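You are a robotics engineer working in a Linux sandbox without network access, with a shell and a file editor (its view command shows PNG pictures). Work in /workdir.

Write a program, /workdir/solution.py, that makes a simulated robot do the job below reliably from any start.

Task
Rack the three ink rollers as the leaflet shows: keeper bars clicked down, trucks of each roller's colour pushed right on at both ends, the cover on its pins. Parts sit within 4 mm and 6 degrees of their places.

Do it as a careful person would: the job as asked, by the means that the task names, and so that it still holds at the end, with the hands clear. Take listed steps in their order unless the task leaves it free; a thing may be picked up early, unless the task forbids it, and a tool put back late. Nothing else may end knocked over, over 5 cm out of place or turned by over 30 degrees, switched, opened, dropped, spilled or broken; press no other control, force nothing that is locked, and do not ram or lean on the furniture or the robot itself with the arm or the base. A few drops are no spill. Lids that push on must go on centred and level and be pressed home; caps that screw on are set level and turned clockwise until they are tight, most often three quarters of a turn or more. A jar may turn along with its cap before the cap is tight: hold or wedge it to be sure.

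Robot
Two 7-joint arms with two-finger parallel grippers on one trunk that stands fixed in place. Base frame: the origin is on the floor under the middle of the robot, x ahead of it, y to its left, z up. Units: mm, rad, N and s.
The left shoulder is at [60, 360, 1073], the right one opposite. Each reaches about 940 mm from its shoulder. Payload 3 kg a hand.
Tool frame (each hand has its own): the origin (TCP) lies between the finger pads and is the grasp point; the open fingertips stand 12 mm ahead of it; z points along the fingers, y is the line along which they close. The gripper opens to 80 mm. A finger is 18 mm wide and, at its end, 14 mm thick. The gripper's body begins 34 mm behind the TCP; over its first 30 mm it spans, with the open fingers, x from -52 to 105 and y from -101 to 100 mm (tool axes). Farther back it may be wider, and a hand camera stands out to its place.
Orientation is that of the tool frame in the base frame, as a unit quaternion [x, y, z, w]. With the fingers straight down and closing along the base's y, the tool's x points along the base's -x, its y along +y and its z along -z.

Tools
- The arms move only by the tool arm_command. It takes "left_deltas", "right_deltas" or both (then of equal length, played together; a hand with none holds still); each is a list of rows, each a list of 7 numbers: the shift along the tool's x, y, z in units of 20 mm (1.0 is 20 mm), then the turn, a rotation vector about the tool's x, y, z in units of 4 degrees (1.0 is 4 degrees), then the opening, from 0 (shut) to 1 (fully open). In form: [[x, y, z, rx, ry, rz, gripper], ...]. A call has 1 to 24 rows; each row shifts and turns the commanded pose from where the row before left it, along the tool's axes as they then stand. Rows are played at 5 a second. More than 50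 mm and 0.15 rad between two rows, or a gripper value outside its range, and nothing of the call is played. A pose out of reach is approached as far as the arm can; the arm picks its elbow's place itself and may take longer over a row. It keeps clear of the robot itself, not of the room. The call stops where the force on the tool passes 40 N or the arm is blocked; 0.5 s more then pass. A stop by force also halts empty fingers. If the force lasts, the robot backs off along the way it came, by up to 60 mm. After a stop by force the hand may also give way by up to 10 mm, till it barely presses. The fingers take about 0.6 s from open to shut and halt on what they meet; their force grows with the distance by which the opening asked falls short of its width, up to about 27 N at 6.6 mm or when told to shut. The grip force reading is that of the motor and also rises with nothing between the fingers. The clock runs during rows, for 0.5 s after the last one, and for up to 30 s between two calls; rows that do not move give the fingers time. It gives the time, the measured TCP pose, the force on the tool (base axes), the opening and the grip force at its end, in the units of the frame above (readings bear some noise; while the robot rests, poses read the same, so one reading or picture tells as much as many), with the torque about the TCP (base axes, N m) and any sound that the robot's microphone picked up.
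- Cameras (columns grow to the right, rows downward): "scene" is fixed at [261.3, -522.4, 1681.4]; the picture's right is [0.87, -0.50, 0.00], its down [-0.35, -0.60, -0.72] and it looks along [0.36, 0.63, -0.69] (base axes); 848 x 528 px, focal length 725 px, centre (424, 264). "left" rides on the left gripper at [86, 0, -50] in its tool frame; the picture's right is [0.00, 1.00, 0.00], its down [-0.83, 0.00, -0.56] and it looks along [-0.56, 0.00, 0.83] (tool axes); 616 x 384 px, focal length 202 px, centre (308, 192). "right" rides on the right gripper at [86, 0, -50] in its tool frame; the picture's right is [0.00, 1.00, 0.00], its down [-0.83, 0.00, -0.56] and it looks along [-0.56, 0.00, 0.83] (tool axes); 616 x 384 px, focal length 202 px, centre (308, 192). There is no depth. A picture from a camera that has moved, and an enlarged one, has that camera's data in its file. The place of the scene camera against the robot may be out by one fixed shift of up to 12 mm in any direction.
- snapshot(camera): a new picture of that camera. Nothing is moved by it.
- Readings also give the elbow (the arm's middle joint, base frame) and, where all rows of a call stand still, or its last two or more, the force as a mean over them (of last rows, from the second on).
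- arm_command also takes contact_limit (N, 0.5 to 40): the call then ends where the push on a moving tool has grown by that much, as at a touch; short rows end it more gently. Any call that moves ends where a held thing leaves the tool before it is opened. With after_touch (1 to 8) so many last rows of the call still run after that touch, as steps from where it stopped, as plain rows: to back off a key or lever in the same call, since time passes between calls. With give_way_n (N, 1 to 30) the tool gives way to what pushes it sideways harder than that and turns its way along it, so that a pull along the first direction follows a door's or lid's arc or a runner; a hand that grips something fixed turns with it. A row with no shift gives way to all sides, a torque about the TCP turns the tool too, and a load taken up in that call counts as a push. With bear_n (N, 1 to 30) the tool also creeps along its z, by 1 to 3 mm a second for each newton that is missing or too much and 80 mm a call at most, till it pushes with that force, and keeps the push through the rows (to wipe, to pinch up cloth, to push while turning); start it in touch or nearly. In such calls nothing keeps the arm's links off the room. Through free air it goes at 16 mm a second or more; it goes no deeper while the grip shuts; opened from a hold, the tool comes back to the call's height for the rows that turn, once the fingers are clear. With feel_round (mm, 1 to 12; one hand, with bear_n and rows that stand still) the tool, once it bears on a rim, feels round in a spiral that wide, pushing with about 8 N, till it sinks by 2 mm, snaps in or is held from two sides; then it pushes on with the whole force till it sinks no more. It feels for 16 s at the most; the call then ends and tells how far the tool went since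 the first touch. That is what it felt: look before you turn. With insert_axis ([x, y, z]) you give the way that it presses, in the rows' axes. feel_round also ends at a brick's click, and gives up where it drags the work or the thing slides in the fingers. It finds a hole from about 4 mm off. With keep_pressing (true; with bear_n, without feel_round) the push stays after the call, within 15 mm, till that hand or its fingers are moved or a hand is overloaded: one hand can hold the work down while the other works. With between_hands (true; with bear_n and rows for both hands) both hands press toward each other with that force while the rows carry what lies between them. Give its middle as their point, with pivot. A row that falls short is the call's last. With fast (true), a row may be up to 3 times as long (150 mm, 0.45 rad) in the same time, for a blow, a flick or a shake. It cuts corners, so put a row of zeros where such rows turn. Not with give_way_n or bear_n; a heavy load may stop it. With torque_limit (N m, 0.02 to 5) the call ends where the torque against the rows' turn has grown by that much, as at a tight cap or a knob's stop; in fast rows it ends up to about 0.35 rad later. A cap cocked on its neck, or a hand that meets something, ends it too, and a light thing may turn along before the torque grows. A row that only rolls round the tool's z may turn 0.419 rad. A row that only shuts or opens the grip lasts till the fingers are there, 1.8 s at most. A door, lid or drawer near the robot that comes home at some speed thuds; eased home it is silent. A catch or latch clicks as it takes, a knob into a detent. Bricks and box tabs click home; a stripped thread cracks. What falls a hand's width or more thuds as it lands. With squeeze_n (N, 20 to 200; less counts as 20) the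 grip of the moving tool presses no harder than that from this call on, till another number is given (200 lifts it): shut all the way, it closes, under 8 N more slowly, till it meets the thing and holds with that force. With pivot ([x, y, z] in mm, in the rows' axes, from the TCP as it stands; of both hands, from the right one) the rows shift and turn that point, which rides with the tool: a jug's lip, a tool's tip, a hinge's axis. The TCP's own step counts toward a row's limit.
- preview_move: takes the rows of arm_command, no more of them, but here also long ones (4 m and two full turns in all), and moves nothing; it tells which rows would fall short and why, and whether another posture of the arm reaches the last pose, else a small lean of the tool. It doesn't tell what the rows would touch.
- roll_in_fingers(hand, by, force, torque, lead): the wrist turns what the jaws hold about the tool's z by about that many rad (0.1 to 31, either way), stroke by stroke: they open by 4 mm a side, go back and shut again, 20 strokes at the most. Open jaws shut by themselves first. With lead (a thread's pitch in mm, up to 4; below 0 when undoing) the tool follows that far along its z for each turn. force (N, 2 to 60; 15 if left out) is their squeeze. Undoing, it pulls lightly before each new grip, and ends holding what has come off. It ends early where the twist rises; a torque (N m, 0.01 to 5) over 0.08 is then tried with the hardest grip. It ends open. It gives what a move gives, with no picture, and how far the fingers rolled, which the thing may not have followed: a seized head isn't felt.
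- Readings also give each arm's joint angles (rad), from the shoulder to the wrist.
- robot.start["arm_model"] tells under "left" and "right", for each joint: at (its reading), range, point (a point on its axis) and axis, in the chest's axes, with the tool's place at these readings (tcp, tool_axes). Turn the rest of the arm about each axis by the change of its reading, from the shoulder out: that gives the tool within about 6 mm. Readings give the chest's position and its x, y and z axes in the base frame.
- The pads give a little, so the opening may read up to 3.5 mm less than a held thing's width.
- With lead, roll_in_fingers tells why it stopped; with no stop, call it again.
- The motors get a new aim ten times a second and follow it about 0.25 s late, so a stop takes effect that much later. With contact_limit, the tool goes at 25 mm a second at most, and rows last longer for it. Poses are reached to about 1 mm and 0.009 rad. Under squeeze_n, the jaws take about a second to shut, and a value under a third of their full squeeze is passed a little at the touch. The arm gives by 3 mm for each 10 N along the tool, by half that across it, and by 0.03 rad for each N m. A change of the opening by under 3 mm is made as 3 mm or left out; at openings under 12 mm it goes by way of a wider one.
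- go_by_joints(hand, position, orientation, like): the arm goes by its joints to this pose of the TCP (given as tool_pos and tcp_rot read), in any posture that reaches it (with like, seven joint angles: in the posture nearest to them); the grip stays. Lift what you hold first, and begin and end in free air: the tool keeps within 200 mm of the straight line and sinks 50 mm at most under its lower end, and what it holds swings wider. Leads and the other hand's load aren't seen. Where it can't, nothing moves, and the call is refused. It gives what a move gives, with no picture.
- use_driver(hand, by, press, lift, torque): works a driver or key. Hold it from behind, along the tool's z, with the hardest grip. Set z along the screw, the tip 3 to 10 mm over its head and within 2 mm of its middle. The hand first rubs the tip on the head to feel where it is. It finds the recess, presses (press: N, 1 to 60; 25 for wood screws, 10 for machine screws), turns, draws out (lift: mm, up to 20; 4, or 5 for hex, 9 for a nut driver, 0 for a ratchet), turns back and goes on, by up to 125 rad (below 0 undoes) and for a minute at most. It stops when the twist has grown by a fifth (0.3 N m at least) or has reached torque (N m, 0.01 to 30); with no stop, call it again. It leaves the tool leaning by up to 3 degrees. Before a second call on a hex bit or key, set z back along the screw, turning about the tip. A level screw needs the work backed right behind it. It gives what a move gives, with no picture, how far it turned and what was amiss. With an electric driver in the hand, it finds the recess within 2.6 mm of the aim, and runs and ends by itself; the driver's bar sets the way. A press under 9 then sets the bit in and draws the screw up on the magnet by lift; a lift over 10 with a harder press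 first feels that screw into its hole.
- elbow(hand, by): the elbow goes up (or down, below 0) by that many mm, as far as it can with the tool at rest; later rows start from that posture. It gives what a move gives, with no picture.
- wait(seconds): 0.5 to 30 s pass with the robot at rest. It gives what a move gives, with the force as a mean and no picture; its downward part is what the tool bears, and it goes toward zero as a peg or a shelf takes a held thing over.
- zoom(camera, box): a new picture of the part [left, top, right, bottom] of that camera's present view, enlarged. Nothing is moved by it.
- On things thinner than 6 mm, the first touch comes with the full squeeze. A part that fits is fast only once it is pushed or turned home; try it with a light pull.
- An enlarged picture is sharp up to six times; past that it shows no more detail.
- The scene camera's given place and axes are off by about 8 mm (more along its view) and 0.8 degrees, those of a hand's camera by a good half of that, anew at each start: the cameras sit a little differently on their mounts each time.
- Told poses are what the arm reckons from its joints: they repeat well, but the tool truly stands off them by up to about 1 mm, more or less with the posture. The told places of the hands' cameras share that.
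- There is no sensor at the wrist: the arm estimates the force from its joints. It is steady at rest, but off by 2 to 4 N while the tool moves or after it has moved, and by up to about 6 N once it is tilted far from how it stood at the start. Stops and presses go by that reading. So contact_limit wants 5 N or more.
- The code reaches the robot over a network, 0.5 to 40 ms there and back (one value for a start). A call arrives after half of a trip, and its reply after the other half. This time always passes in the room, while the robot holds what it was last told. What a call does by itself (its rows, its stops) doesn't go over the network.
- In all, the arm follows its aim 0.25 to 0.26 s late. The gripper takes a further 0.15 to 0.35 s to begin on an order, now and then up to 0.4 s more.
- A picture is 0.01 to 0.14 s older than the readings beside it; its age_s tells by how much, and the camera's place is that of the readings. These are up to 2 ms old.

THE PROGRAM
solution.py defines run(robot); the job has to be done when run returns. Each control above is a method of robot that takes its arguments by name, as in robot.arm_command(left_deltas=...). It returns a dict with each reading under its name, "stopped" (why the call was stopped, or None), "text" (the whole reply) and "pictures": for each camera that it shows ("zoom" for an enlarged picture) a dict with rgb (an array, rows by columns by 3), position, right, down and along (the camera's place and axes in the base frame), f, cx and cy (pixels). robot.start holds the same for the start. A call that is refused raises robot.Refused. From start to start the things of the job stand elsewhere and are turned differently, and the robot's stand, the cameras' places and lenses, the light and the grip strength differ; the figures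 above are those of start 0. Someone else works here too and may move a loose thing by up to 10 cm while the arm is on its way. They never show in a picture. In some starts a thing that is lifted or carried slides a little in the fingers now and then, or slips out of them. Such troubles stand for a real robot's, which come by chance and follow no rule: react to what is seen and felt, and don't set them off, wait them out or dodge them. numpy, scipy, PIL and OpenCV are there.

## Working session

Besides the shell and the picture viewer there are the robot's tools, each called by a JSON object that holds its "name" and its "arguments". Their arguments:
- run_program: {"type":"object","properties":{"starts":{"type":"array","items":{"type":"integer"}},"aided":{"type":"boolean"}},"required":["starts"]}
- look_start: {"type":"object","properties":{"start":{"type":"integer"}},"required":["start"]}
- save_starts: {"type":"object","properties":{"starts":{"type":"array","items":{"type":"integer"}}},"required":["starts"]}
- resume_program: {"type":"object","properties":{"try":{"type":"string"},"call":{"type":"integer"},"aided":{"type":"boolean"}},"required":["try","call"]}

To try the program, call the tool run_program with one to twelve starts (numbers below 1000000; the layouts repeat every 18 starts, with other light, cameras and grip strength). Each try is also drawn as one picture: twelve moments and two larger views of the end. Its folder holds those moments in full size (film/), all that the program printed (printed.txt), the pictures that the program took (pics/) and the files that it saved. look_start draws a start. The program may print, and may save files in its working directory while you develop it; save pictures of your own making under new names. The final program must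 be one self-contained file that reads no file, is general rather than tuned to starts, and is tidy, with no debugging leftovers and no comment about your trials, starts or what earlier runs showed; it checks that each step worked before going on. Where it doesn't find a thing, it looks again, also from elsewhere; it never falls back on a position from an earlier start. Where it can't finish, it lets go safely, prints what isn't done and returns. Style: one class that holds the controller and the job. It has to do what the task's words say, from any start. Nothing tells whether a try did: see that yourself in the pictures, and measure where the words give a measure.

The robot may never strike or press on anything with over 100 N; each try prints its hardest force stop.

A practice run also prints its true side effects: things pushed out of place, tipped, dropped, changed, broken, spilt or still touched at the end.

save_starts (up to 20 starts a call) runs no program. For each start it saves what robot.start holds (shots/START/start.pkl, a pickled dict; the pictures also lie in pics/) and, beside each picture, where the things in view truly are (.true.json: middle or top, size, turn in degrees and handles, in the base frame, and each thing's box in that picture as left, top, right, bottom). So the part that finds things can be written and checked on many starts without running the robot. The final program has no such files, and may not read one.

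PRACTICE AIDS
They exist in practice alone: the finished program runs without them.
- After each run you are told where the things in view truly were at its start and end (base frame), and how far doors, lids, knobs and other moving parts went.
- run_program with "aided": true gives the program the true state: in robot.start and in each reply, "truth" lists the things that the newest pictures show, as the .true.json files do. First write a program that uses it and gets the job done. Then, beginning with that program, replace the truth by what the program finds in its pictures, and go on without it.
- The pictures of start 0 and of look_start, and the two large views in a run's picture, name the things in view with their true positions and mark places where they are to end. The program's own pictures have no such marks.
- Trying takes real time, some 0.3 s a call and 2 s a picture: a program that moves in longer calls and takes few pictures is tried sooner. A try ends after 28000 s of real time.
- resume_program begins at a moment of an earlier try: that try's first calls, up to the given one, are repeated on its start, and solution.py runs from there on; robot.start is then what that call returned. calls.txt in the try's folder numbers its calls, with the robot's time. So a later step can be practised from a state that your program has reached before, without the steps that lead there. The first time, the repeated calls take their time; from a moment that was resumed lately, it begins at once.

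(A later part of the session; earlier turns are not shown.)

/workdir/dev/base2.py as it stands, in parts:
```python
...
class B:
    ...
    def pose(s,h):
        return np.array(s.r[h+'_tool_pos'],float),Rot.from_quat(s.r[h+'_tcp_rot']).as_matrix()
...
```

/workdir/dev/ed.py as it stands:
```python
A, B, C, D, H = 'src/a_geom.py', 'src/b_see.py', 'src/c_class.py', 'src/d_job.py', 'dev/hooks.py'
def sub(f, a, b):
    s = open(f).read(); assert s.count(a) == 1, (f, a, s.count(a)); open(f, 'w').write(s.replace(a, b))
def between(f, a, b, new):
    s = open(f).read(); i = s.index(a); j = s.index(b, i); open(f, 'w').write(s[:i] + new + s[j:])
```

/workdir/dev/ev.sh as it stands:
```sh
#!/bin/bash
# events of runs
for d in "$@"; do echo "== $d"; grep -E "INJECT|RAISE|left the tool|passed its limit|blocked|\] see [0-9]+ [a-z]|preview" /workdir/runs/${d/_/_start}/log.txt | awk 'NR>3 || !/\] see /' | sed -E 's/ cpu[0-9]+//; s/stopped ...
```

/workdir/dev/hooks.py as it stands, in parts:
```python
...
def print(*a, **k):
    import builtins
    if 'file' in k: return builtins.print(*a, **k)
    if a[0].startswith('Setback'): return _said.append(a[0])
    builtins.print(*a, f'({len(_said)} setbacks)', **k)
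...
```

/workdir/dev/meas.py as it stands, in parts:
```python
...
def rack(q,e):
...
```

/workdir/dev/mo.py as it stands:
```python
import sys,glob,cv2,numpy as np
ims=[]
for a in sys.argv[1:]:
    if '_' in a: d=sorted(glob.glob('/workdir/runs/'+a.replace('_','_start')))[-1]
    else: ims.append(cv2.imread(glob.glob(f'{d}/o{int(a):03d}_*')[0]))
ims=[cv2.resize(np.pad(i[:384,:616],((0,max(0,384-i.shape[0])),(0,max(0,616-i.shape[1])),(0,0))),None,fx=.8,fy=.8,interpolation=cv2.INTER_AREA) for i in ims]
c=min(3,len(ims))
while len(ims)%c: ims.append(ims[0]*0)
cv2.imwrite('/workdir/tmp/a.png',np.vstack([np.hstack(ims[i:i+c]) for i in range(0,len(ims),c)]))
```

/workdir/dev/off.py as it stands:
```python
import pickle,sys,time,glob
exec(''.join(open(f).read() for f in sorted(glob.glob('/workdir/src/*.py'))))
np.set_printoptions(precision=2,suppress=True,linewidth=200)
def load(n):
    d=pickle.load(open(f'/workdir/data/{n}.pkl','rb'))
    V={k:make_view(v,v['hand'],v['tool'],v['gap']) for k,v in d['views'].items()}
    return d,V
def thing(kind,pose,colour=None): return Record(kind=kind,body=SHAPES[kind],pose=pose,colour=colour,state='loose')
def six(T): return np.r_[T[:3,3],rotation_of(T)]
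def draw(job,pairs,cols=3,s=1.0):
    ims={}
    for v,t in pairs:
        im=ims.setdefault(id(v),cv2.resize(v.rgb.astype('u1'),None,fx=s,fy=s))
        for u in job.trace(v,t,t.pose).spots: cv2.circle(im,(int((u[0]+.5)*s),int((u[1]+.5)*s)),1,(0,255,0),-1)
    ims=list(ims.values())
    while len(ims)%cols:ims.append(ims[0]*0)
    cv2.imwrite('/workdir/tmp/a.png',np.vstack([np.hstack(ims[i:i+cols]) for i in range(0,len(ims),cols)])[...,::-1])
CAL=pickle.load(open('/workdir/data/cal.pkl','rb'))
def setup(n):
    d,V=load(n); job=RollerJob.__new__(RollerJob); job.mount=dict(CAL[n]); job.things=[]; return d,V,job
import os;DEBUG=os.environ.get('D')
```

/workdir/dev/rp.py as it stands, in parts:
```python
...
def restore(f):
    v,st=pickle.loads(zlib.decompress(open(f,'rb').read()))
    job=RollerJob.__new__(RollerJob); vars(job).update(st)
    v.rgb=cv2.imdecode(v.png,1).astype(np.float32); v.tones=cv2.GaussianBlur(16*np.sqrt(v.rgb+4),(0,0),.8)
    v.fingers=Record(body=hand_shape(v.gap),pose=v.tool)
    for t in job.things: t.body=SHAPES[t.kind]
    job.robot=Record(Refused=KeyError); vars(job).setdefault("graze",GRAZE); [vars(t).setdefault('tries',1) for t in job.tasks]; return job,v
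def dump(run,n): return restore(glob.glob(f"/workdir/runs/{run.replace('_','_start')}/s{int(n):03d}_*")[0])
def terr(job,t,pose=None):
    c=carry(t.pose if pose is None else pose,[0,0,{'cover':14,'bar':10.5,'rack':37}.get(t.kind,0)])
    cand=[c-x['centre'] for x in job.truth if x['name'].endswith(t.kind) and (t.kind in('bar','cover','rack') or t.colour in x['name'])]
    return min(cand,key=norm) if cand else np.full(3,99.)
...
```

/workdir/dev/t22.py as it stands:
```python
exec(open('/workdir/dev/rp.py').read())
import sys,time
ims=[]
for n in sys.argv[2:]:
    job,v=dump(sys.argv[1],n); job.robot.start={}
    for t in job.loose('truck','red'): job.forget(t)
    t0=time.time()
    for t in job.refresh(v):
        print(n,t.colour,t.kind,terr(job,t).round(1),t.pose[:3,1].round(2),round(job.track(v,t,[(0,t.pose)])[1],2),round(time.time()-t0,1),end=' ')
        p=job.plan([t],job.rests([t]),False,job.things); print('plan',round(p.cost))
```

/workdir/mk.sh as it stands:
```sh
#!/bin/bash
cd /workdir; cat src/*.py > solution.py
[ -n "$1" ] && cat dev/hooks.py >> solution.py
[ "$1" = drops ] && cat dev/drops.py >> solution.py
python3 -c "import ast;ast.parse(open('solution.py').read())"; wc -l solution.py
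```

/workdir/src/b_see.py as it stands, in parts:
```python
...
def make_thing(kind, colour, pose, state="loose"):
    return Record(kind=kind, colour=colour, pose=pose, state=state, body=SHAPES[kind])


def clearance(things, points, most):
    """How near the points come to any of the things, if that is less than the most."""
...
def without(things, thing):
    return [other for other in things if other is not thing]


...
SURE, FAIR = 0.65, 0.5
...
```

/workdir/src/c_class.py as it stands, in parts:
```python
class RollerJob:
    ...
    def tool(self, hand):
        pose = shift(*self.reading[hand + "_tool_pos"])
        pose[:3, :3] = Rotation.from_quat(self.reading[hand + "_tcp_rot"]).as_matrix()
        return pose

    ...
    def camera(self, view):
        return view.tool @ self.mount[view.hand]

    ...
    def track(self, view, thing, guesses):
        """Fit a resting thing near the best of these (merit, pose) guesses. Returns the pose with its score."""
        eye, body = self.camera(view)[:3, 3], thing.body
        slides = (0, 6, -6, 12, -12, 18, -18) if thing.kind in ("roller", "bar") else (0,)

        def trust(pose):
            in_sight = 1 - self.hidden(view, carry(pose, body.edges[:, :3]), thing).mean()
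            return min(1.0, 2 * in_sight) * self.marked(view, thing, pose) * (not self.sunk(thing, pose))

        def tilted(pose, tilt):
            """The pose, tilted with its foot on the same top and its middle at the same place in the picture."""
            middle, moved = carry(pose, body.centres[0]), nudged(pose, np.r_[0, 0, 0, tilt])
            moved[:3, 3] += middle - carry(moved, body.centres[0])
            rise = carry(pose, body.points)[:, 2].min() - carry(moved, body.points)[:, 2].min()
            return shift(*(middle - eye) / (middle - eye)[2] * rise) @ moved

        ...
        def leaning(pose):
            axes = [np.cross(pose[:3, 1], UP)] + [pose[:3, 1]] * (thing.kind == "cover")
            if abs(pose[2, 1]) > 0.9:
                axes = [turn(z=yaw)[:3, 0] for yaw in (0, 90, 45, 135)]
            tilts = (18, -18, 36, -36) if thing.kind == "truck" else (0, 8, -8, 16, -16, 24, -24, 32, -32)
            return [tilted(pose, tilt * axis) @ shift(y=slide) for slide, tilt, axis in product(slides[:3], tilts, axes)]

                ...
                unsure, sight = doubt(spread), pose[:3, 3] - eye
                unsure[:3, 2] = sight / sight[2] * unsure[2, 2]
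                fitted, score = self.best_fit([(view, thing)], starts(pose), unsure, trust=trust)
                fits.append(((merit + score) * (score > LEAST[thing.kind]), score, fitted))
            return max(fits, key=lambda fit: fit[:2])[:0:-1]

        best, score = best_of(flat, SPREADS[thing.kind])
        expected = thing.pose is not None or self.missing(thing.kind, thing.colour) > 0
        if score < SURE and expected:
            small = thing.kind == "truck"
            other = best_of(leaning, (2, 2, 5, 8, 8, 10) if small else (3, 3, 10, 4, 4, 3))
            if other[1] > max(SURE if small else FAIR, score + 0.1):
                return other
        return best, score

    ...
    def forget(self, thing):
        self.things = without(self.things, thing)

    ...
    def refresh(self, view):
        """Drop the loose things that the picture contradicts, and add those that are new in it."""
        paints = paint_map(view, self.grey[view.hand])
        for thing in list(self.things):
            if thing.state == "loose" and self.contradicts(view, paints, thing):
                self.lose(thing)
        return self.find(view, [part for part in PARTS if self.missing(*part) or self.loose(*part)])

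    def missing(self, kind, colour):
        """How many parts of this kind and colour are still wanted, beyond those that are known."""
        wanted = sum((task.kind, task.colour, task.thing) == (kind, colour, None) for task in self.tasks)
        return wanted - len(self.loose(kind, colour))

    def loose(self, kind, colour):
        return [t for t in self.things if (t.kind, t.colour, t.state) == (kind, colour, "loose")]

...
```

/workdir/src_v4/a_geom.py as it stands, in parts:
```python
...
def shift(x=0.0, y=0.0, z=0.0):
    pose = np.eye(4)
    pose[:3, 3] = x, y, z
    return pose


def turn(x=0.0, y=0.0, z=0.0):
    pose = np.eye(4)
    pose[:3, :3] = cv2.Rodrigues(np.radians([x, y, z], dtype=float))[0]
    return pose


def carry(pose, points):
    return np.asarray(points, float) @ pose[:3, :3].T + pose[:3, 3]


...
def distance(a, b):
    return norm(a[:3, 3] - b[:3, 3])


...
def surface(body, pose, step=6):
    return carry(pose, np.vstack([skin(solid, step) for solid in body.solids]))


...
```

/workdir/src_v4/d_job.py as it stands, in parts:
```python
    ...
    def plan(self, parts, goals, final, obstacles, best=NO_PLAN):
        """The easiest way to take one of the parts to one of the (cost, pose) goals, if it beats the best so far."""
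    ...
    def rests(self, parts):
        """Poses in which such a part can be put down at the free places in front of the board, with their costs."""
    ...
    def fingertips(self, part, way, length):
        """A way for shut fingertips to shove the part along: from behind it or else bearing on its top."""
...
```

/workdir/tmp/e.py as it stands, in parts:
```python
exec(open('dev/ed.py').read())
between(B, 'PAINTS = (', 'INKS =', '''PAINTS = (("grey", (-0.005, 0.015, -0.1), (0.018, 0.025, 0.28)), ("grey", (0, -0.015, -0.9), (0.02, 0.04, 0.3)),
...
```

```bash
cd /workdir && export OMP_NUM_THREADS=1 && awk 'length>120{print FILENAME":"FNR": "$0}' src/*.py; (python3 dev/t6.py $(seq 18 26) > tmp/r1.txt 2>&1 & python3 dev/t6.py $(seq 27 35) > tmp/r2.txt 2>&1; wait; grep -h "^ " tmp/r1.txt tmp/r2.txt | cut -c1-100); cat > dev/t23.py <<'E'
# replay all 'see' dumps of runs: report ghosts and time
exec(open('/workdir/dev/rp.py').read())
import sys,time
for f in sorted(sum((glob.glob(f"/workdir/runs/{r.replace('_','_start')}/s*_see.pkl") for r in sys.argv[1:]),[])):
    job,v=restore(f); job.robot.start={}
    if job.missing('truck','black')<=0 and not job.loose('truck','black'): continue
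    for t in job.loose('truck','black'): job.forget(t)
    t0=time.time(); new=job.refresh(v); dt=time.time()-t0
    bad=[(t.colour,t.kind,terr(job,t).round()) for t in new if norm(terr(job,t))>6]
    if bad or dt>4: print(f[14:],round(dt,1),bad,flush=True)
print('done')
E
(python3 dev/t23.py 034_128 037_212 036_205 > tmp/r1.txt 2>&1 & python3 dev/t23.py 037_211 031_133 > tmp/r2.txt 2>&1; wait; cat tmp/r1.txt tmp/r2.txt)
```

```text
src/c_class.py:416:             return [tilted(pose, tilt * axis) @ shift(y=slide) for slide, tilt, axis in product(slides[:3], tilts, axes)]
    13.8 12 0  | brass bar e0.7 z[1.   0.03 0.  ] [168.45  36.18   6.65]
    12.4 12 0  |
    6.6 12 0  |
    18.1 12 0  | brass bar e2.2 z[-0.99 -0.11 -0.01] [137.87  32.76   6.97]
    14.9 12 0  | brass bar e1.1 z[1.   0.06 0.  ] [187.84  54.9    6.77]
    11.7 12 0  |
    14.3 12 0  | blue truck e3.0 z[0.01 0.23 0.97] [ 119.65 -327.36   15.21]
    13.4 12 0  | brass bar e1.6 z[-0.96  0.29 -0.  ] [177.96  80.59   6.29]
    9.9 12 0  | blue truck e4.6 z[0.03 0.2  0.98] [ 121.13 -328.88   12.64]
    9.9 12 0  | blue truck e3.0 z[0.04 0.21 0.98] [ 119.7  -327.68   12.72]
    11.0 12 0  | blue truck e2.1 z[0.04 0.21 0.98] [ 121.13 -327.05   13.68]
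    11.7 12 0  | brass bar e1.0 z[1.   0.04 0.  ] [127.22  69.46   6.14]
    13.8 12 0  | blue truck e2.6 z[0.01 0.25 0.97] [ 118.02 -327.27   13.23]
    9.4 12 0  | brass bar e0.8 z[-0.99  0.11 -0.01] [162.15  34.26   6.23]
    11.5 12 0  | blue truck e2.5 z[0.01 0.24 0.97] [ 119.36 -327.42   14.26]
    7.5 12 0  |
    10.7 12 0  | brass bar e0.9 z[ 0.98 -0.19  0.  ] [133.5   12.66   6.34]
    17.1 12 0  | brass bar e1.2 z[1.   0.01 0.  ] [116.05  20.96   6.23] brass bar e1.1 z[0.99 0.1  
034_start128/s002_see.pkl 7.4 []
034_start128/s003_see.pkl 5.4 []
034_start128/s028_see.pkl 4.6 []
034_start128/s060_see.pkl 6.2 []
034_start128/s062_see.pkl 5.1 []
034_start128/s083_see.pkl 7.2 []
036_start205/s002_see.pkl 10.6 []
036_start205/s003_see.pkl 5.2 []
037_start212/s002_see.pkl 5.3 []
done
031_start133/s002_see.pkl 11.3 []
031_start133/s003_see.pkl 5.7 []
031_start133/s016_see.pkl 6.1 [('blue', 'roller', array([ 3.,  3., -7.]))]
031_start133/s017_see.pkl 3.8 [('black', 'truck', array([-1., 10.,  2.]))]
031_start133/s018_see.pkl 13.4 []
031_start133/s030_see.pkl 11.5 []
031_start133/s031_see.pkl 5.8 []
037_start211/s001_see.pkl 4.6 [('black', 'truck', array([ 3.,  1., -5.]))]
037_start211/s002_see.pkl 10.5 []
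037_start211/s019_see.pkl 6.5 []
037_start211/s028_see.pkl 4.6 []
037_start211/s068_see.pkl 1.4 [('red', 'truck', array([-6.,  2.,  2.]))]
done
```

```bash
cd /workdir && export OMP_NUM_THREADS=1 && python3 - <<'E'
exec(open('dev/ed.py').read())
sub(C,'''            return [tilted(pose, tilt * axis) @ shift(y=slide) for slide, tilt, axis in product(slides[:3], tilts, axes)]
''','''            return [tilted(pose, tilt * axis) @ shift(y=y) for y, tilt, axis in product(slides[:3], tilts, axes)]
''')
sub(C,'''        if score < SURE and expected:
            small = thing.kind == "truck"
''','''        small = thing.kind == "truck"
        if expected and score < (FAIR if small else SURE):
''')
sub(C,'''            tilts = (18, -18, 36, -36) if thing.kind == "truck" else''','''            tilts = (18, -18, 36, -36) if small else''')
sub(C,'''        small = thing.kind == "truck"
        if expected''','''        if expected''')
sub(C,'''        eye, body = self.camera(view)[:3, 3], thing.body
''','''        eye, body, small = self.camera(view)[:3, 3], thing.body, thing.kind == "truck"
''')
E
./mk.sh; python3 dev/t22.py 037_211 88 89 90 91 114 115 141 142 143 144 164;  (python3 dev/t6.py $(seq 18 26) > tmp/r1.txt 2>&1 & python3 dev/t6.py $(seq 27 35) > tmp/r2.txt 2>&1; wait; grep -h "^ " tmp/r1.txt tmp/r2.txt | cut -c1-100)
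```

```text
1749 solution.py
88 red truck [-0.6 -1.7 -0.8] [ 0.52 -0.01  0.86] 0.69 1.3 plan 38
89 red truck [-0.2 -0.2 -1.2] [-0.52  0.01 -0.85] 0.9 1.3 plan 38
90 red truck [-0.6 -0.7 -1.1] [0.5  0.01 0.87] 0.87 1.1 plan 37
91 red truck [-0.1  0.3 -2.1] [ 0.5  -0.01  0.87] 0.89 1.1 plan 39
114 red truck [-1.8  0.6  1.3] [-0.54  0.01 -0.84] 0.81 1.2 plan 37
115 red truck [-0.2 -0.  -1.1] [ 0.5  -0.    0.87] 1.0 1.3 plan 38
141 red truck [-1.   0.3  0.9] [-0.54  0.01 -0.84] 0.85 1.2 plan 37
143 red truck [-1.3  0.2  1.1] [-0.54  0.   -0.84] 0.82 1.4 plan 38
144 red truck [ 1.2  0.5 -0.5] [ 0.3  -0.04  0.95] 0.86 1.1 plan 47
164 red truck [-1.1  0.5  0.7] [-0.54  0.01 -0.84] 0.8 1.2 plan 37
    13.3 12 0  | brass bar e0.7 z[1.   0.03 0.  ] [168.45  36.18   6.65]
    12.3 12 0  |
    6.7 12 0  |
    18.3 12 0  | brass bar e2.2 z[-0.99 -0.11 -0.01] [137.87  32.76   6.97]
    15.6 12 0  | brass bar e1.1 z[1.   0.06 0.  ] [187.84  54.9    6.77]
    11.7 12 0  |
    14.3 12 0  |
    12.8 12 0  | brass bar e1.6 z[-0.96  0.29 -0.  ] [177.96  80.59   6.29]
    9.0 12 0  |
    9.2 12 0  |
    11.1 12 0  |
    11.4 12 0  | brass bar e1.0 z[1.   0.04 0.  ] [127.22  69.46   6.14]
    13.7 12 0  | blue truck e2.6 z[0.01 0.25 0.97] [ 118.02 -327.27   13.23]
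    9.7 12 0  | brass bar e0.8 z[-0.99  0.11 -0.01] [162.15  34.26   6.23]
    12.4 12 0  |
    7.7 12 0  |
    10.6 12 0  | brass bar e0.9 z[ 0.98 -0.19  0.  ] [133.5   12.66   6.34]
    17.6 12 0  | brass bar e1.2 z[1.   0.01 0.  ] [116.05  20.96   6.23] brass bar e1.1 z[0.99 0.1  
```

```bash
cd /workdir && ./mk.sh drops && rm -rf src_v4 && cp -r src src_v4
```

```text
1866 solution.py
```

{"name": "run_program", "arguments": {"starts": [136,137,138,139,140,141], "aided": true}}

```text
start 136: the program ran to its end; ended at 1984 s after 630 calls; force stops 0; side effects: none; picture: runs/038_start136/film.png
truly, at the start (base frame, mm): black ink roller middle [647.0, 434.0, 773.0], turned 0.0 degrees; black roller truck middle [747.0, 35.0, 766.0], turned 24.0 degrees; black roller truck middle [776.0, -115.0, 766.0], turned -90.0 degrees; red ink roller middle [647.0, 374.0, 773.0], turned 0.0 degrees; red roller truck middle [723.0, -115.0, 766.0], turned -90.0 degrees; red roller truck middle [774.0, -153.0, 766.0], turned -91.0 degrees; blue ink roller middle [647.0, 494.0, 773.0], turned 0.0 degrees; blue roller truck middle [723.0, -165.0, 766.0], turned -90.0 degrees; blue roller truck middle [776.0, -65.0, 766.0], turned -90.0 degrees; dust cover middle [592.0, -120.0, 774.0], turned -90.0 degrees; keeper bar middle [732.0, 160.0, 762.0], turned 0.0 degrees; keeper bar middle [777.0, 160.0, 762.0], turned 0.0 degrees; roller rack middle [602.0, 160.0, 789.0], turned -90.0 degrees; roller board middle [647.0, 160.0, 757.0], turned -90.0 degrees; roller leaflet middle [924.0, 133.0, 873.0], turned -90.0 degrees
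truly, at the end (base frame, mm): black ink roller middle [546.0, 161.0, 808.0], turned -90.0 degrees; black roller truck middle [546.0, 258.0, 807.0], turned 90.0 degrees; black roller truck middle [546.0, 61.0, 807.0], turned -90.0 degrees; red ink roller middle [602.0, 159.0, 808.0], turned -90.0 degrees; red roller truck middle [579.0, 264.0, 759.0], turned 2.0 degrees; red roller truck middle [602.0, 257.0, 807.0], turned 90.0 degrees; blue ink roller middle [658.0, 158.0, 808.0], turned -90.0 degrees; blue roller truck middle [659.0, 257.0, 807.0], turned 90.0 degrees; blue roller truck middle [776.0, -65.0, 766.0], turned -90.0 degrees; dust cover middle [594.0, -120.0, 774.0], turned -90.0 degrees; keeper bar middle [603.0, 243.0, 829.0], turned 90.0 degrees; keeper bar middle [603.0, 76.0, 829.0], turned -90.0 degrees; roller rack middle [603.0, 159.0, 789.0], turned -90.0 degrees
Not done: the right red truck, the right blue truck, the cover. (41 setbacks)
time 1984 cpu 2934 (41 setbacks)

start 137: the program ran to its end; ended at 1056 s after 619 calls; force stops 0; side effects: none; picture: runs/038_start137/film.png
truly, at the start (base frame, mm): black ink roller middle [647.0, 434.0, 773.0], turned 0.0 degrees; black roller truck middle [729.0, 12.0, 766.0], turned 149.0 degrees; black roller truck middle [774.0, -115.0, 766.0], turned -90.0 degrees; red ink roller middle [647.0, 374.0, 773.0], turned 0.0 degrees; red roller truck middle [722.0, -101.0, 766.0], turned 23.0 degrees; red roller truck middle [776.0, -165.0, 766.0], turned -90.0 degrees; blue ink roller middle [647.0, 494.0, 773.0], turned 0.0 degrees; blue roller truck middle [721.0, -165.0, 766.0], turned -90.0 degrees; blue roller truck middle [769.0, 7.0, 766.0], turned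 10.0 degrees; dust cover middle [592.0, -120.0, 774.0], turned -90.0 degrees; keeper bar middle [729.0, 229.0, 759.0], turned 71.0 degrees; keeper bar middle [777.0, 160.0, 762.0], turned 0.0 degrees; roller rack middle [602.0, 160.0, 789.0], turned -90.0 degrees; roller board middle [647.0, 160.0, 757.0], turned -90.0 degrees
truly, at the end (base frame, mm): black ink roller middle [546.0, 160.0, 808.0], turned -90.0 degrees; black roller truck middle [545.0, 258.0, 807.0], turned -90.0 degrees; black roller truck middle [546.0, 62.0, 807.0], turned 90.0 degrees; red ink roller middle [602.0, 160.0, 808.0], turned -90.0 degrees; red roller truck middle [602.0, 258.0, 807.0], turned -90.0 degrees; red roller truck middle [602.0, 63.0, 807.0], turned -90.0 degrees; blue ink roller middle [658.0, 160.0, 808.0], turned -90.0 degrees; blue roller truck middle [658.0, 63.0, 807.0], turned -90.0 degrees; blue roller truck middle [658.0, 258.0, 807.0], turned -90.0 degrees; dust cover middle [601.0, 159.0, 844.0], turned -90.0 degrees; keeper bar middle [602.0, 77.0, 829.0], turned -90.0 degrees; keeper bar middle [602.0, 244.0, 829.0], turned -90.0 degrees; roller rack middle [602.0, 160.0, 789.0], turned -90.0 degrees
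The rollers are racked and covered. (8 setbacks)
time 1056 cpu 156 (8 setbacks)

start 138: the program ran to its end; ended at 778 s after 513 calls; force stops 1, the hardest at 40 N; side effects: none; picture: runs/038_start138/film.png
truly, at the start (base frame, mm): black ink roller middle [647.0, 434.0, 773.0], turned 0.0 degrees; black roller truck middle [721.0, -65.0, 766.0], turned -90.0 degrees; black roller truck middle [774.0, -115.0, 766.0], turned -90.0 degrees; red ink roller middle [647.0, 374.0, 773.0], turned 0.0 degrees; red roller truck middle [721.0, -115.0, 766.0], turned -90.0 degrees; red roller truck middle [774.0, -165.0, 766.0], turned -90.0 degrees; blue ink roller middle [647.0, 494.0, 773.0], turned 0.0 degrees; blue roller truck middle [721.0, -165.0, 766.0], turned -90.0 degrees; blue roller truck middle [759.0, -10.0, 766.0], turned 60.0 degrees; dust cover middle [592.0, -120.0, 774.0], turned -90.0 degrees; keeper bar middle [732.0, 160.0, 762.0], turned 0.0 degrees; keeper bar middle [777.0, 160.0, 762.0], turned 0.0 degrees
truly, at the end (base frame, mm): black ink roller middle [547.0, 161.0, 808.0], turned -90.0 degrees; black roller truck middle [548.0, 257.0, 807.0], turned -90.0 degrees; black roller truck middle [547.0, 62.0, 807.0], turned -90.0 degrees; red ink roller middle [604.0, 160.0, 808.0], turned -90.0 degrees; red roller truck middle [604.0, 258.0, 807.0], turned -90.0 degrees; red roller truck middle [604.0, 62.0, 807.0], turned -90.0 degrees; blue ink roller middle [660.0, 162.0, 808.0], turned -90.0 degrees; blue roller truck middle [659.0, 258.0, 807.0], turned 90.0 degrees; blue roller truck middle [660.0, 62.0, 807.0], turned 90.0 degrees; dust cover middle [602.0, 161.0, 844.0], turned -90.0 degrees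; keeper bar middle [603.0, 244.0, 829.0], turned 90.0 degrees; keeper bar middle [604.0, 77.0, 829.0], turned -90.0 degrees; roller rack middle [603.0, 160.0, 789.0], turned -90.0 degrees
The rollers are racked and covered. (4 setbacks)
time 778 cpu 66 (4 setbacks)

start 139: the program ran to its end; ended at 881 s after 574 calls; force stops 1, the hardest at 40 N; side effects: none; picture: runs/038_start139/film.png
truly, at the start (base frame, mm): black ink roller middle [647.0, 434.0, 773.0], turned 0.0 degrees; black roller truck middle [747.0, -33.0, 766.0], turned 91.0 degrees; black roller truck middle [775.0, -74.0, 767.0], turned -31.0 degrees; red ink roller middle [647.0, 374.0, 773.0], turned 0.0 degrees; red roller truck middle [723.0, -115.0, 766.0], turned -90.0 degrees; red roller truck middle [776.0, -165.0, 766.0], turned -90.0 degrees; blue ink roller middle [647.0, 494.0, 773.0], turned 0.0 degrees; blue roller truck middle [723.0, -165.0, 766.0], turned -90.0 degrees; blue roller truck middle [792.0, -14.0, 766.0], turned -170.0 degrees; dust cover middle [592.0, -120.0, 774.0], turned -90.0 degrees; keeper bar middle [732.0, 160.0, 762.0], turned 0.0 degrees; keeper bar middle [764.0, 194.0, 759.0], turned 171.0 degrees; roller rack middle [602.0, 160.0, 789.0], turned -90.0 degrees; roller board middle [647.0, 160.0, 757.0], turned -90.0 degrees; roller leaflet middle [927.0, 160.0, 873.0], turned -90.0 degrees
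truly, at the end (base frame, mm): black ink roller middle [546.0, 161.0, 808.0], turned -90.0 degrees; black roller truck middle [546.0, 62.0, 807.0], turned -90.0 degrees; black roller truck middle [546.0, 258.0, 807.0], turned -90.0 degrees; red ink roller middle [602.0, 161.0, 808.0], turned -90.0 degrees; red roller truck middle [602.0, 257.0, 807.0], turned -90.0 degrees; red roller truck middle [602.0, 62.0, 807.0], turned -90.0 degrees; blue ink roller middle [658.0, 161.0, 808.0], turned -90.0 degrees; blue roller truck middle [659.0, 62.0, 807.0], turned -90.0 degrees; blue roller truck middle [658.0, 257.0, 807.0], turned 90.0 degrees; dust cover middle [602.0, 159.0, 844.0], turned -90.0 degrees; keeper bar middle [602.0, 243.0, 829.0], turned 90.0 degrees; keeper bar middle [602.0, 76.0, 829.0], turned -90.0 degrees; roller rack middle [602.0, 160.0, 789.0], turned -90.0 degrees
The rollers are racked and covered. (5 setbacks)
time 881 cpu 70 (5 setbacks)

start 140: the program ran to its end; ended at 1313 s after 797 calls; force stops 2, the hardest at 42 N; side effects: none; picture: runs/038_start140/film.png
truly, at the start (base frame, mm): black ink roller middle [647.0, 434.0, 773.0], turned 0.0 degrees; black roller truck middle [724.0, -34.0, 766.0], turned 124.0 degrees; black roller truck middle [774.0, -115.0, 766.0], turned -90.0 degrees; red ink roller middle [647.0, 374.0, 773.0], turned 0.0 degrees; red roller truck middle [721.0, -115.0, 766.0], turned -90.0 degrees; red roller truck middle [774.0, -165.0, 766.0], turned -90.0 degrees; blue ink roller middle [647.0, 494.0, 773.0], turned 0.0 degrees; blue roller truck middle [721.0, -165.0, 766.0], turned -90.0 degrees; blue roller truck middle [751.0, 41.0, 766.0], turned -171.0 degrees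; dust cover middle [592.0, -120.0, 774.0], turned -90.0 degrees; keeper bar middle [732.0, 160.0, 762.0], turned 0.0 degrees; keeper bar middle [777.0, 160.0, 762.0], turned 0.0 degrees; roller rack middle [602.0, 160.0, 789.0], turned -90.0 degrees; roller board middle [647.0, 160.0, 757.0], turned -90.0 degrees
truly, at the end (base frame, mm): black ink roller middle [546.0, 161.0, 808.0], turned -90.0 degrees; black roller truck middle [546.0, 258.0, 807.0], turned -90.0 degrees; black roller truck middle [546.0, 61.0, 807.0], turned -90.0 degrees; red ink roller middle [603.0, 162.0, 808.0], turned -90.0 degrees; red roller truck middle [603.0, 258.0, 807.0], turned -90.0 degrees; red roller truck middle [603.0, 62.0, 807.0], turned -90.0 degrees; blue ink roller middle [659.0, 160.0, 808.0], turned -90.0 degrees; blue roller truck middle [659.0, 62.0, 807.0], turned 90.0 degrees; blue roller truck middle [658.0, 258.0, 807.0], turned 90.0 degrees; dust cover middle [602.0, 159.0, 844.0], turned -90.0 degrees; keeper bar middle [602.0, 244.0, 829.0], turned 90.0 degrees; keeper bar middle [602.0, 77.0, 829.0], turned -90.0 degrees; roller rack middle [602.0, 160.0, 789.0], turned -90.0 degrees
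The rollers are racked and covered. (11 setbacks)
time 1313 cpu 113 (11 setbacks)

start 141: the program ran to its end; ended at 1841 s after 346 calls; force stops 0; side effects: none; picture: runs/038_start141/film.png
truly, at the start (base frame, mm): black ink roller middle [647.0, 434.0, 773.0], turned 0.0 degrees; black roller truck middle [732.0, 8.0, 766.0], turned 104.0 degrees; black roller truck middle [774.0, -115.0, 766.0], turned -90.0 degrees; red ink roller middle [647.0, 374.0, 773.0], turned 0.0 degrees; red roller truck middle [721.0, -115.0, 766.0], turned -90.0 degrees; red roller truck middle [774.0, -165.0, 766.0], turned -90.0 degrees; blue ink roller middle [647.0, 494.0, 773.0], turned 0.0 degrees; blue roller truck middle [721.0, -165.0, 766.0], turned -90.0 degrees; blue roller truck middle [777.0, 14.0, 766.0], turned 16.0 degrees; dust cover middle [592.0, -120.0, 774.0], turned -90.0 degrees; keeper bar middle [732.0, 160.0, 762.0], turned 0.0 degrees; keeper bar middle [777.0, 160.0, 762.0], turned 0.0 degrees; roller rack middle [602.0, 160.0, 789.0], turned -90.0 degrees; roller board middle [647.0, 160.0, 757.0], turned -90.0 degrees
truly, at the end (base frame, mm): black ink roller middle [547.0, 160.0, 808.0], turned -90.0 degrees; black roller truck middle [735.0, 9.0, 766.0], turned 104.0 degrees; black roller truck middle [774.0, -115.0, 766.0], turned -90.0 degrees; red ink roller middle [602.0, 161.0, 808.0], turned -90.0 degrees; red roller truck middle [721.0, -115.0, 766.0], turned -90.0 degrees; red roller truck middle [774.0, -165.0, 766.0], turned -90.0 degrees; blue ink roller middle [658.0, 160.0, 808.0], turned -90.0 degrees; blue roller truck middle [721.0, -165.0, 766.0], turned -90.0 degrees; blue roller truck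 middle [778.0, 11.0, 766.0], turned 16.0 degrees; dust cover middle [592.0, -120.0, 774.0], turned -90.0 degrees; keeper bar middle [602.0, 243.0, 829.0], turned 90.0 degrees; keeper bar middle [697.0, 123.0, 805.0], turned -54.0 degrees; roller rack middle [602.0, 160.0, 789.0], turned -90.0 degrees
Not done: the right keeper bar, the left black truck, the left red truck, the left blue truck, the right black truck, the right red truck, the right blue truck, the cover. (17 setbacks)
time 1841 cpu 1305 (17 setbacks)
```

```bash
cd /workdir; W=130 dev/ev.sh 038_136 | head -42;  W=130 dev/ev.sh 038_141 | head -16; grep -c SHOVE runs/038_start136/log.txt runs/038_start141/log.txt
```

```text
== 038_136
[233s] ! row 5 (left hand): the held thing left the tool; the commanded pose is now the measured one None
[238s] see 21 brass bar [175 -1 0] err[-0 0 -0];
[261s] INJECT bar [41 -64 121]
[302s] see 26 black truck [-27 -67 26] err[-173 58 11];
[324s] see 28 brass bar [125 -37 12] err[16 13 -30. ];
[324s] R choose there is no clear way to take the truck
[378s] INJECT bar [81 -59 117]
[400s] see 32 brass bar [100 -57 42] err[0 -0 -3];
[423s] see 33 black truck [-10 -579 2] err[-184 -303 -12];
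[447s] INJECT bar [0 -82 104]
[454s] see 36 brass bar [-0 -82 68] err[-0 0 0]; black truck [-27 -67 26] err[-173 58 11];
[544s] INJECT truck [120. -212 73]
[555s] see 45 red truck [120 -254. 14] err[1. -1 -0];
[555s] R choose there is no clear way to take the truck
[616s] INJECT truck [1 137 61]
[623s] see 49 red truck [2 107 6] err[-0 0 -0];
[623s] R choose there is no clear way to take the truck
[654s] see 50 red truck [-3 105 20. ] err[-6 -0 13];
[654s] R choose there is no clear way to take the truck
[685s] see 51 red truck [2 107 6] err[-0 0 -0];
[685s] R choose there is no clear way to take the truck
[716s] see 52 red truck [-3 106 13] err[-6 -0 6];
[726s] see 53 red truck [2 107. 6] err[-0 0 -0];
[750s] R pinch the fingers met something on the way to the truck
[886s] R choose there is no clear way to take the truck
[929s] see 63 red truck [3 107 7] err[-0 0 -0];
[929s] R choose there is no clear way to take the truck
[967s] see 65 red truck [3 107. 7] err[-0 0 -0];
[975s] preview left hand would fall short: row 12 (row 12: joint 6 at its end (1 is at the shoulder); short by 13 mm and 035 rad; 
[1008s] R pinch the fingers met something on the way to the truck
[1009s] R choose there is no clear way to take the truck
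[1049s] see 69 red truck [3 107. 7] err[-0 0 -0];
[1049s] R choose there is no clear way to take the truck
[1087s] see 71 red truck [3 106 7] err[-0 -0 -0];
[1125s] R pinch the fingers met something on the way to the truck
[1184s] R advance the truck isn't where it was
[1186s] R choose there is no clear way to take the truck
[1239s] see 80 red truck [3 107 7. ] err[-0 0 -0];
[1239s] R choose there is no clear way to take the truck
[1277s] see 82 red truck [3 107 6] err[-0 -0 -0];
[1277s] R choose there is no clear way to take the truck
== 038_141
[112s] INJECT roller [-0 -0 83]
[120s] see 11 red roller [-1 1 58] err[-1 0 2];
[248s] INJECT bar [61 -54. 118]
[307s] see 26 black truck [-26. -68 25] err[-159. 82 11];
[445s] see 42 brass bar [89 -39 67] err[-14 2. 12];
[471s] R advance the bar isn't where it was
[630s] see 50 brass bar [85 -30. 51] err[-0 1 1. ];
[655s] R advance the bar isn't where it was
[780s] see 57 brass bar [85 -30 51] err[-0 1 0]; black truck [17 68 25] err[-115 218 11];
[804s] R advance the bar isn't where it was
[841s] see 60 brass bar [85 -30 49] err[-0 0 -1];
[869s] R advance the bar isn't where it was
[999s] see 66 brass bar [85 -30 50] err[-0 0 -0];
[1026s] R advance the bar isn't where it was
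[1067s] see 69 brass bar [85 -29 52. ] err[-0 1 1. ];
runs/038_start136/log.txt:1
runs/038_start141/log.txt:0
```

```bash
cd /workdir && export OMP_NUM_THREADS=1 && cat > dev/t24.py <<'E'
exec(open('/workdir/dev/rp.py').read())
import sys,time
job,v=dump('038_136',49); job.robot.start={}; job.refresh(v)
for t in job.things:
    if t.state=='loose': print(t.colour,t.kind,carry(inv(job.rack.pose),t.pose[:3,3]).round())
part=min(job.loose('truck','red'),key=lambda t:distance(t.pose,job.rack.pose))
print([t.name for t in job.tasks if t.done][-2:])
others, points = without(job.things, part), surface(part.body, part.pose)
contact = clearance(others, points, 0) - 1
for length,yaw in product((25,50,80,110,140),(90,0,180,270)):
    way=carry(turn(z=yaw),job.rack.pose[:3,1]); moved=make_thing('truck','red',shift(*way*(length-10))@part.pose)
    free=clearance(others, np.vstack([points + way * step for step in range(0, length, 4)]), 0) > contact
    if free:
        t0=time.time(); c=job.plan([moved], job.rests([part]), False, others + [moved]).cost; t1=time.time()
        s=job.fingertips(part,way,length) if c<np.inf else None
        print(length,way.round(),round(c) if c<np.inf else c,s and (s.hand,s.on_top,carry(inv(job.rack.pose),s.tool[:3,3]).round()),round(t1-t0,1),round(time.time()-t1,1))
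E
python3 dev/t24.py; grep -n -B1 -A1 SHOVE runs/038_start136/log.txt | cut -c1-150; python3 dev/mo.py 038_136 26 49 53 && cp tmp/a.png tmp/b.png && python3 dev/mo.py 038_141 50 51 58 && python3 -c "
import cv2,numpy as np
a,b=cv2.imread('/workdir/tmp/b.png'),cv2.imread('/workdir/tmp/a.png'); cv2.imwrite('/workdir/tmp/a.png',np.vstack([a,b]))"
```

```text
black cover [  -6. -281.    8.]
black truck [ 178. -274.   13.]
red truck [ 177. -312.   13.]
blue truck [ 125. -327.   14.]
blue truck [ 177. -223.   14.]
black truck [  -4. -579.    1.]
red truck [  3. 107.   7.]
['the right keeper bar', 'the left black truck']
25 [-1.  0. -0.] inf None 0.8 0.0
25 [ 0.  1. -0.] 113 None 1.0 11.5
25 [ 1. -0. -0.] inf None 0.6 0.0
50 [-1.  0. -0.] inf None 0.6 0.0
50 [ 0.  1. -0.] 108 None 0.6 11.1
50 [ 1. -0. -0.] inf None 0.6 0.0
80 [-1.  0. -0.] inf None 0.8 0.0
80 [ 0.  1. -0.] 105 None 0.7 10.1
80 [ 1. -0. -0.] inf None 0.5 0.0
110 [-1.  0. -0.] 120 None 0.8 8.1
110 [ 0.  1. -0.] 105 None 0.7 10.2
110 [ 1. -0. -0.] 110 None 0.6 9.8
140 [-1.  0. -0.] 61 None 1.3 8.4
140 [ 0.  1. -0.] 60 None 0.6 9.8
140 [ 1. -0. -0.] 107 None 0.7 10.3
256-[1570s cpu1686] see 100 red truck [  2.5 107.3   5.9] err[-1.1 -0.5 -0.4];
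257:[1570s cpu1697] SHOVE left behind [ 76.1 122.5  17.9] tilt 30 [-73.   -0.2   0. ]
258-[1603s cpu1697] lose red truck [604.9 266.5 758.6]
```

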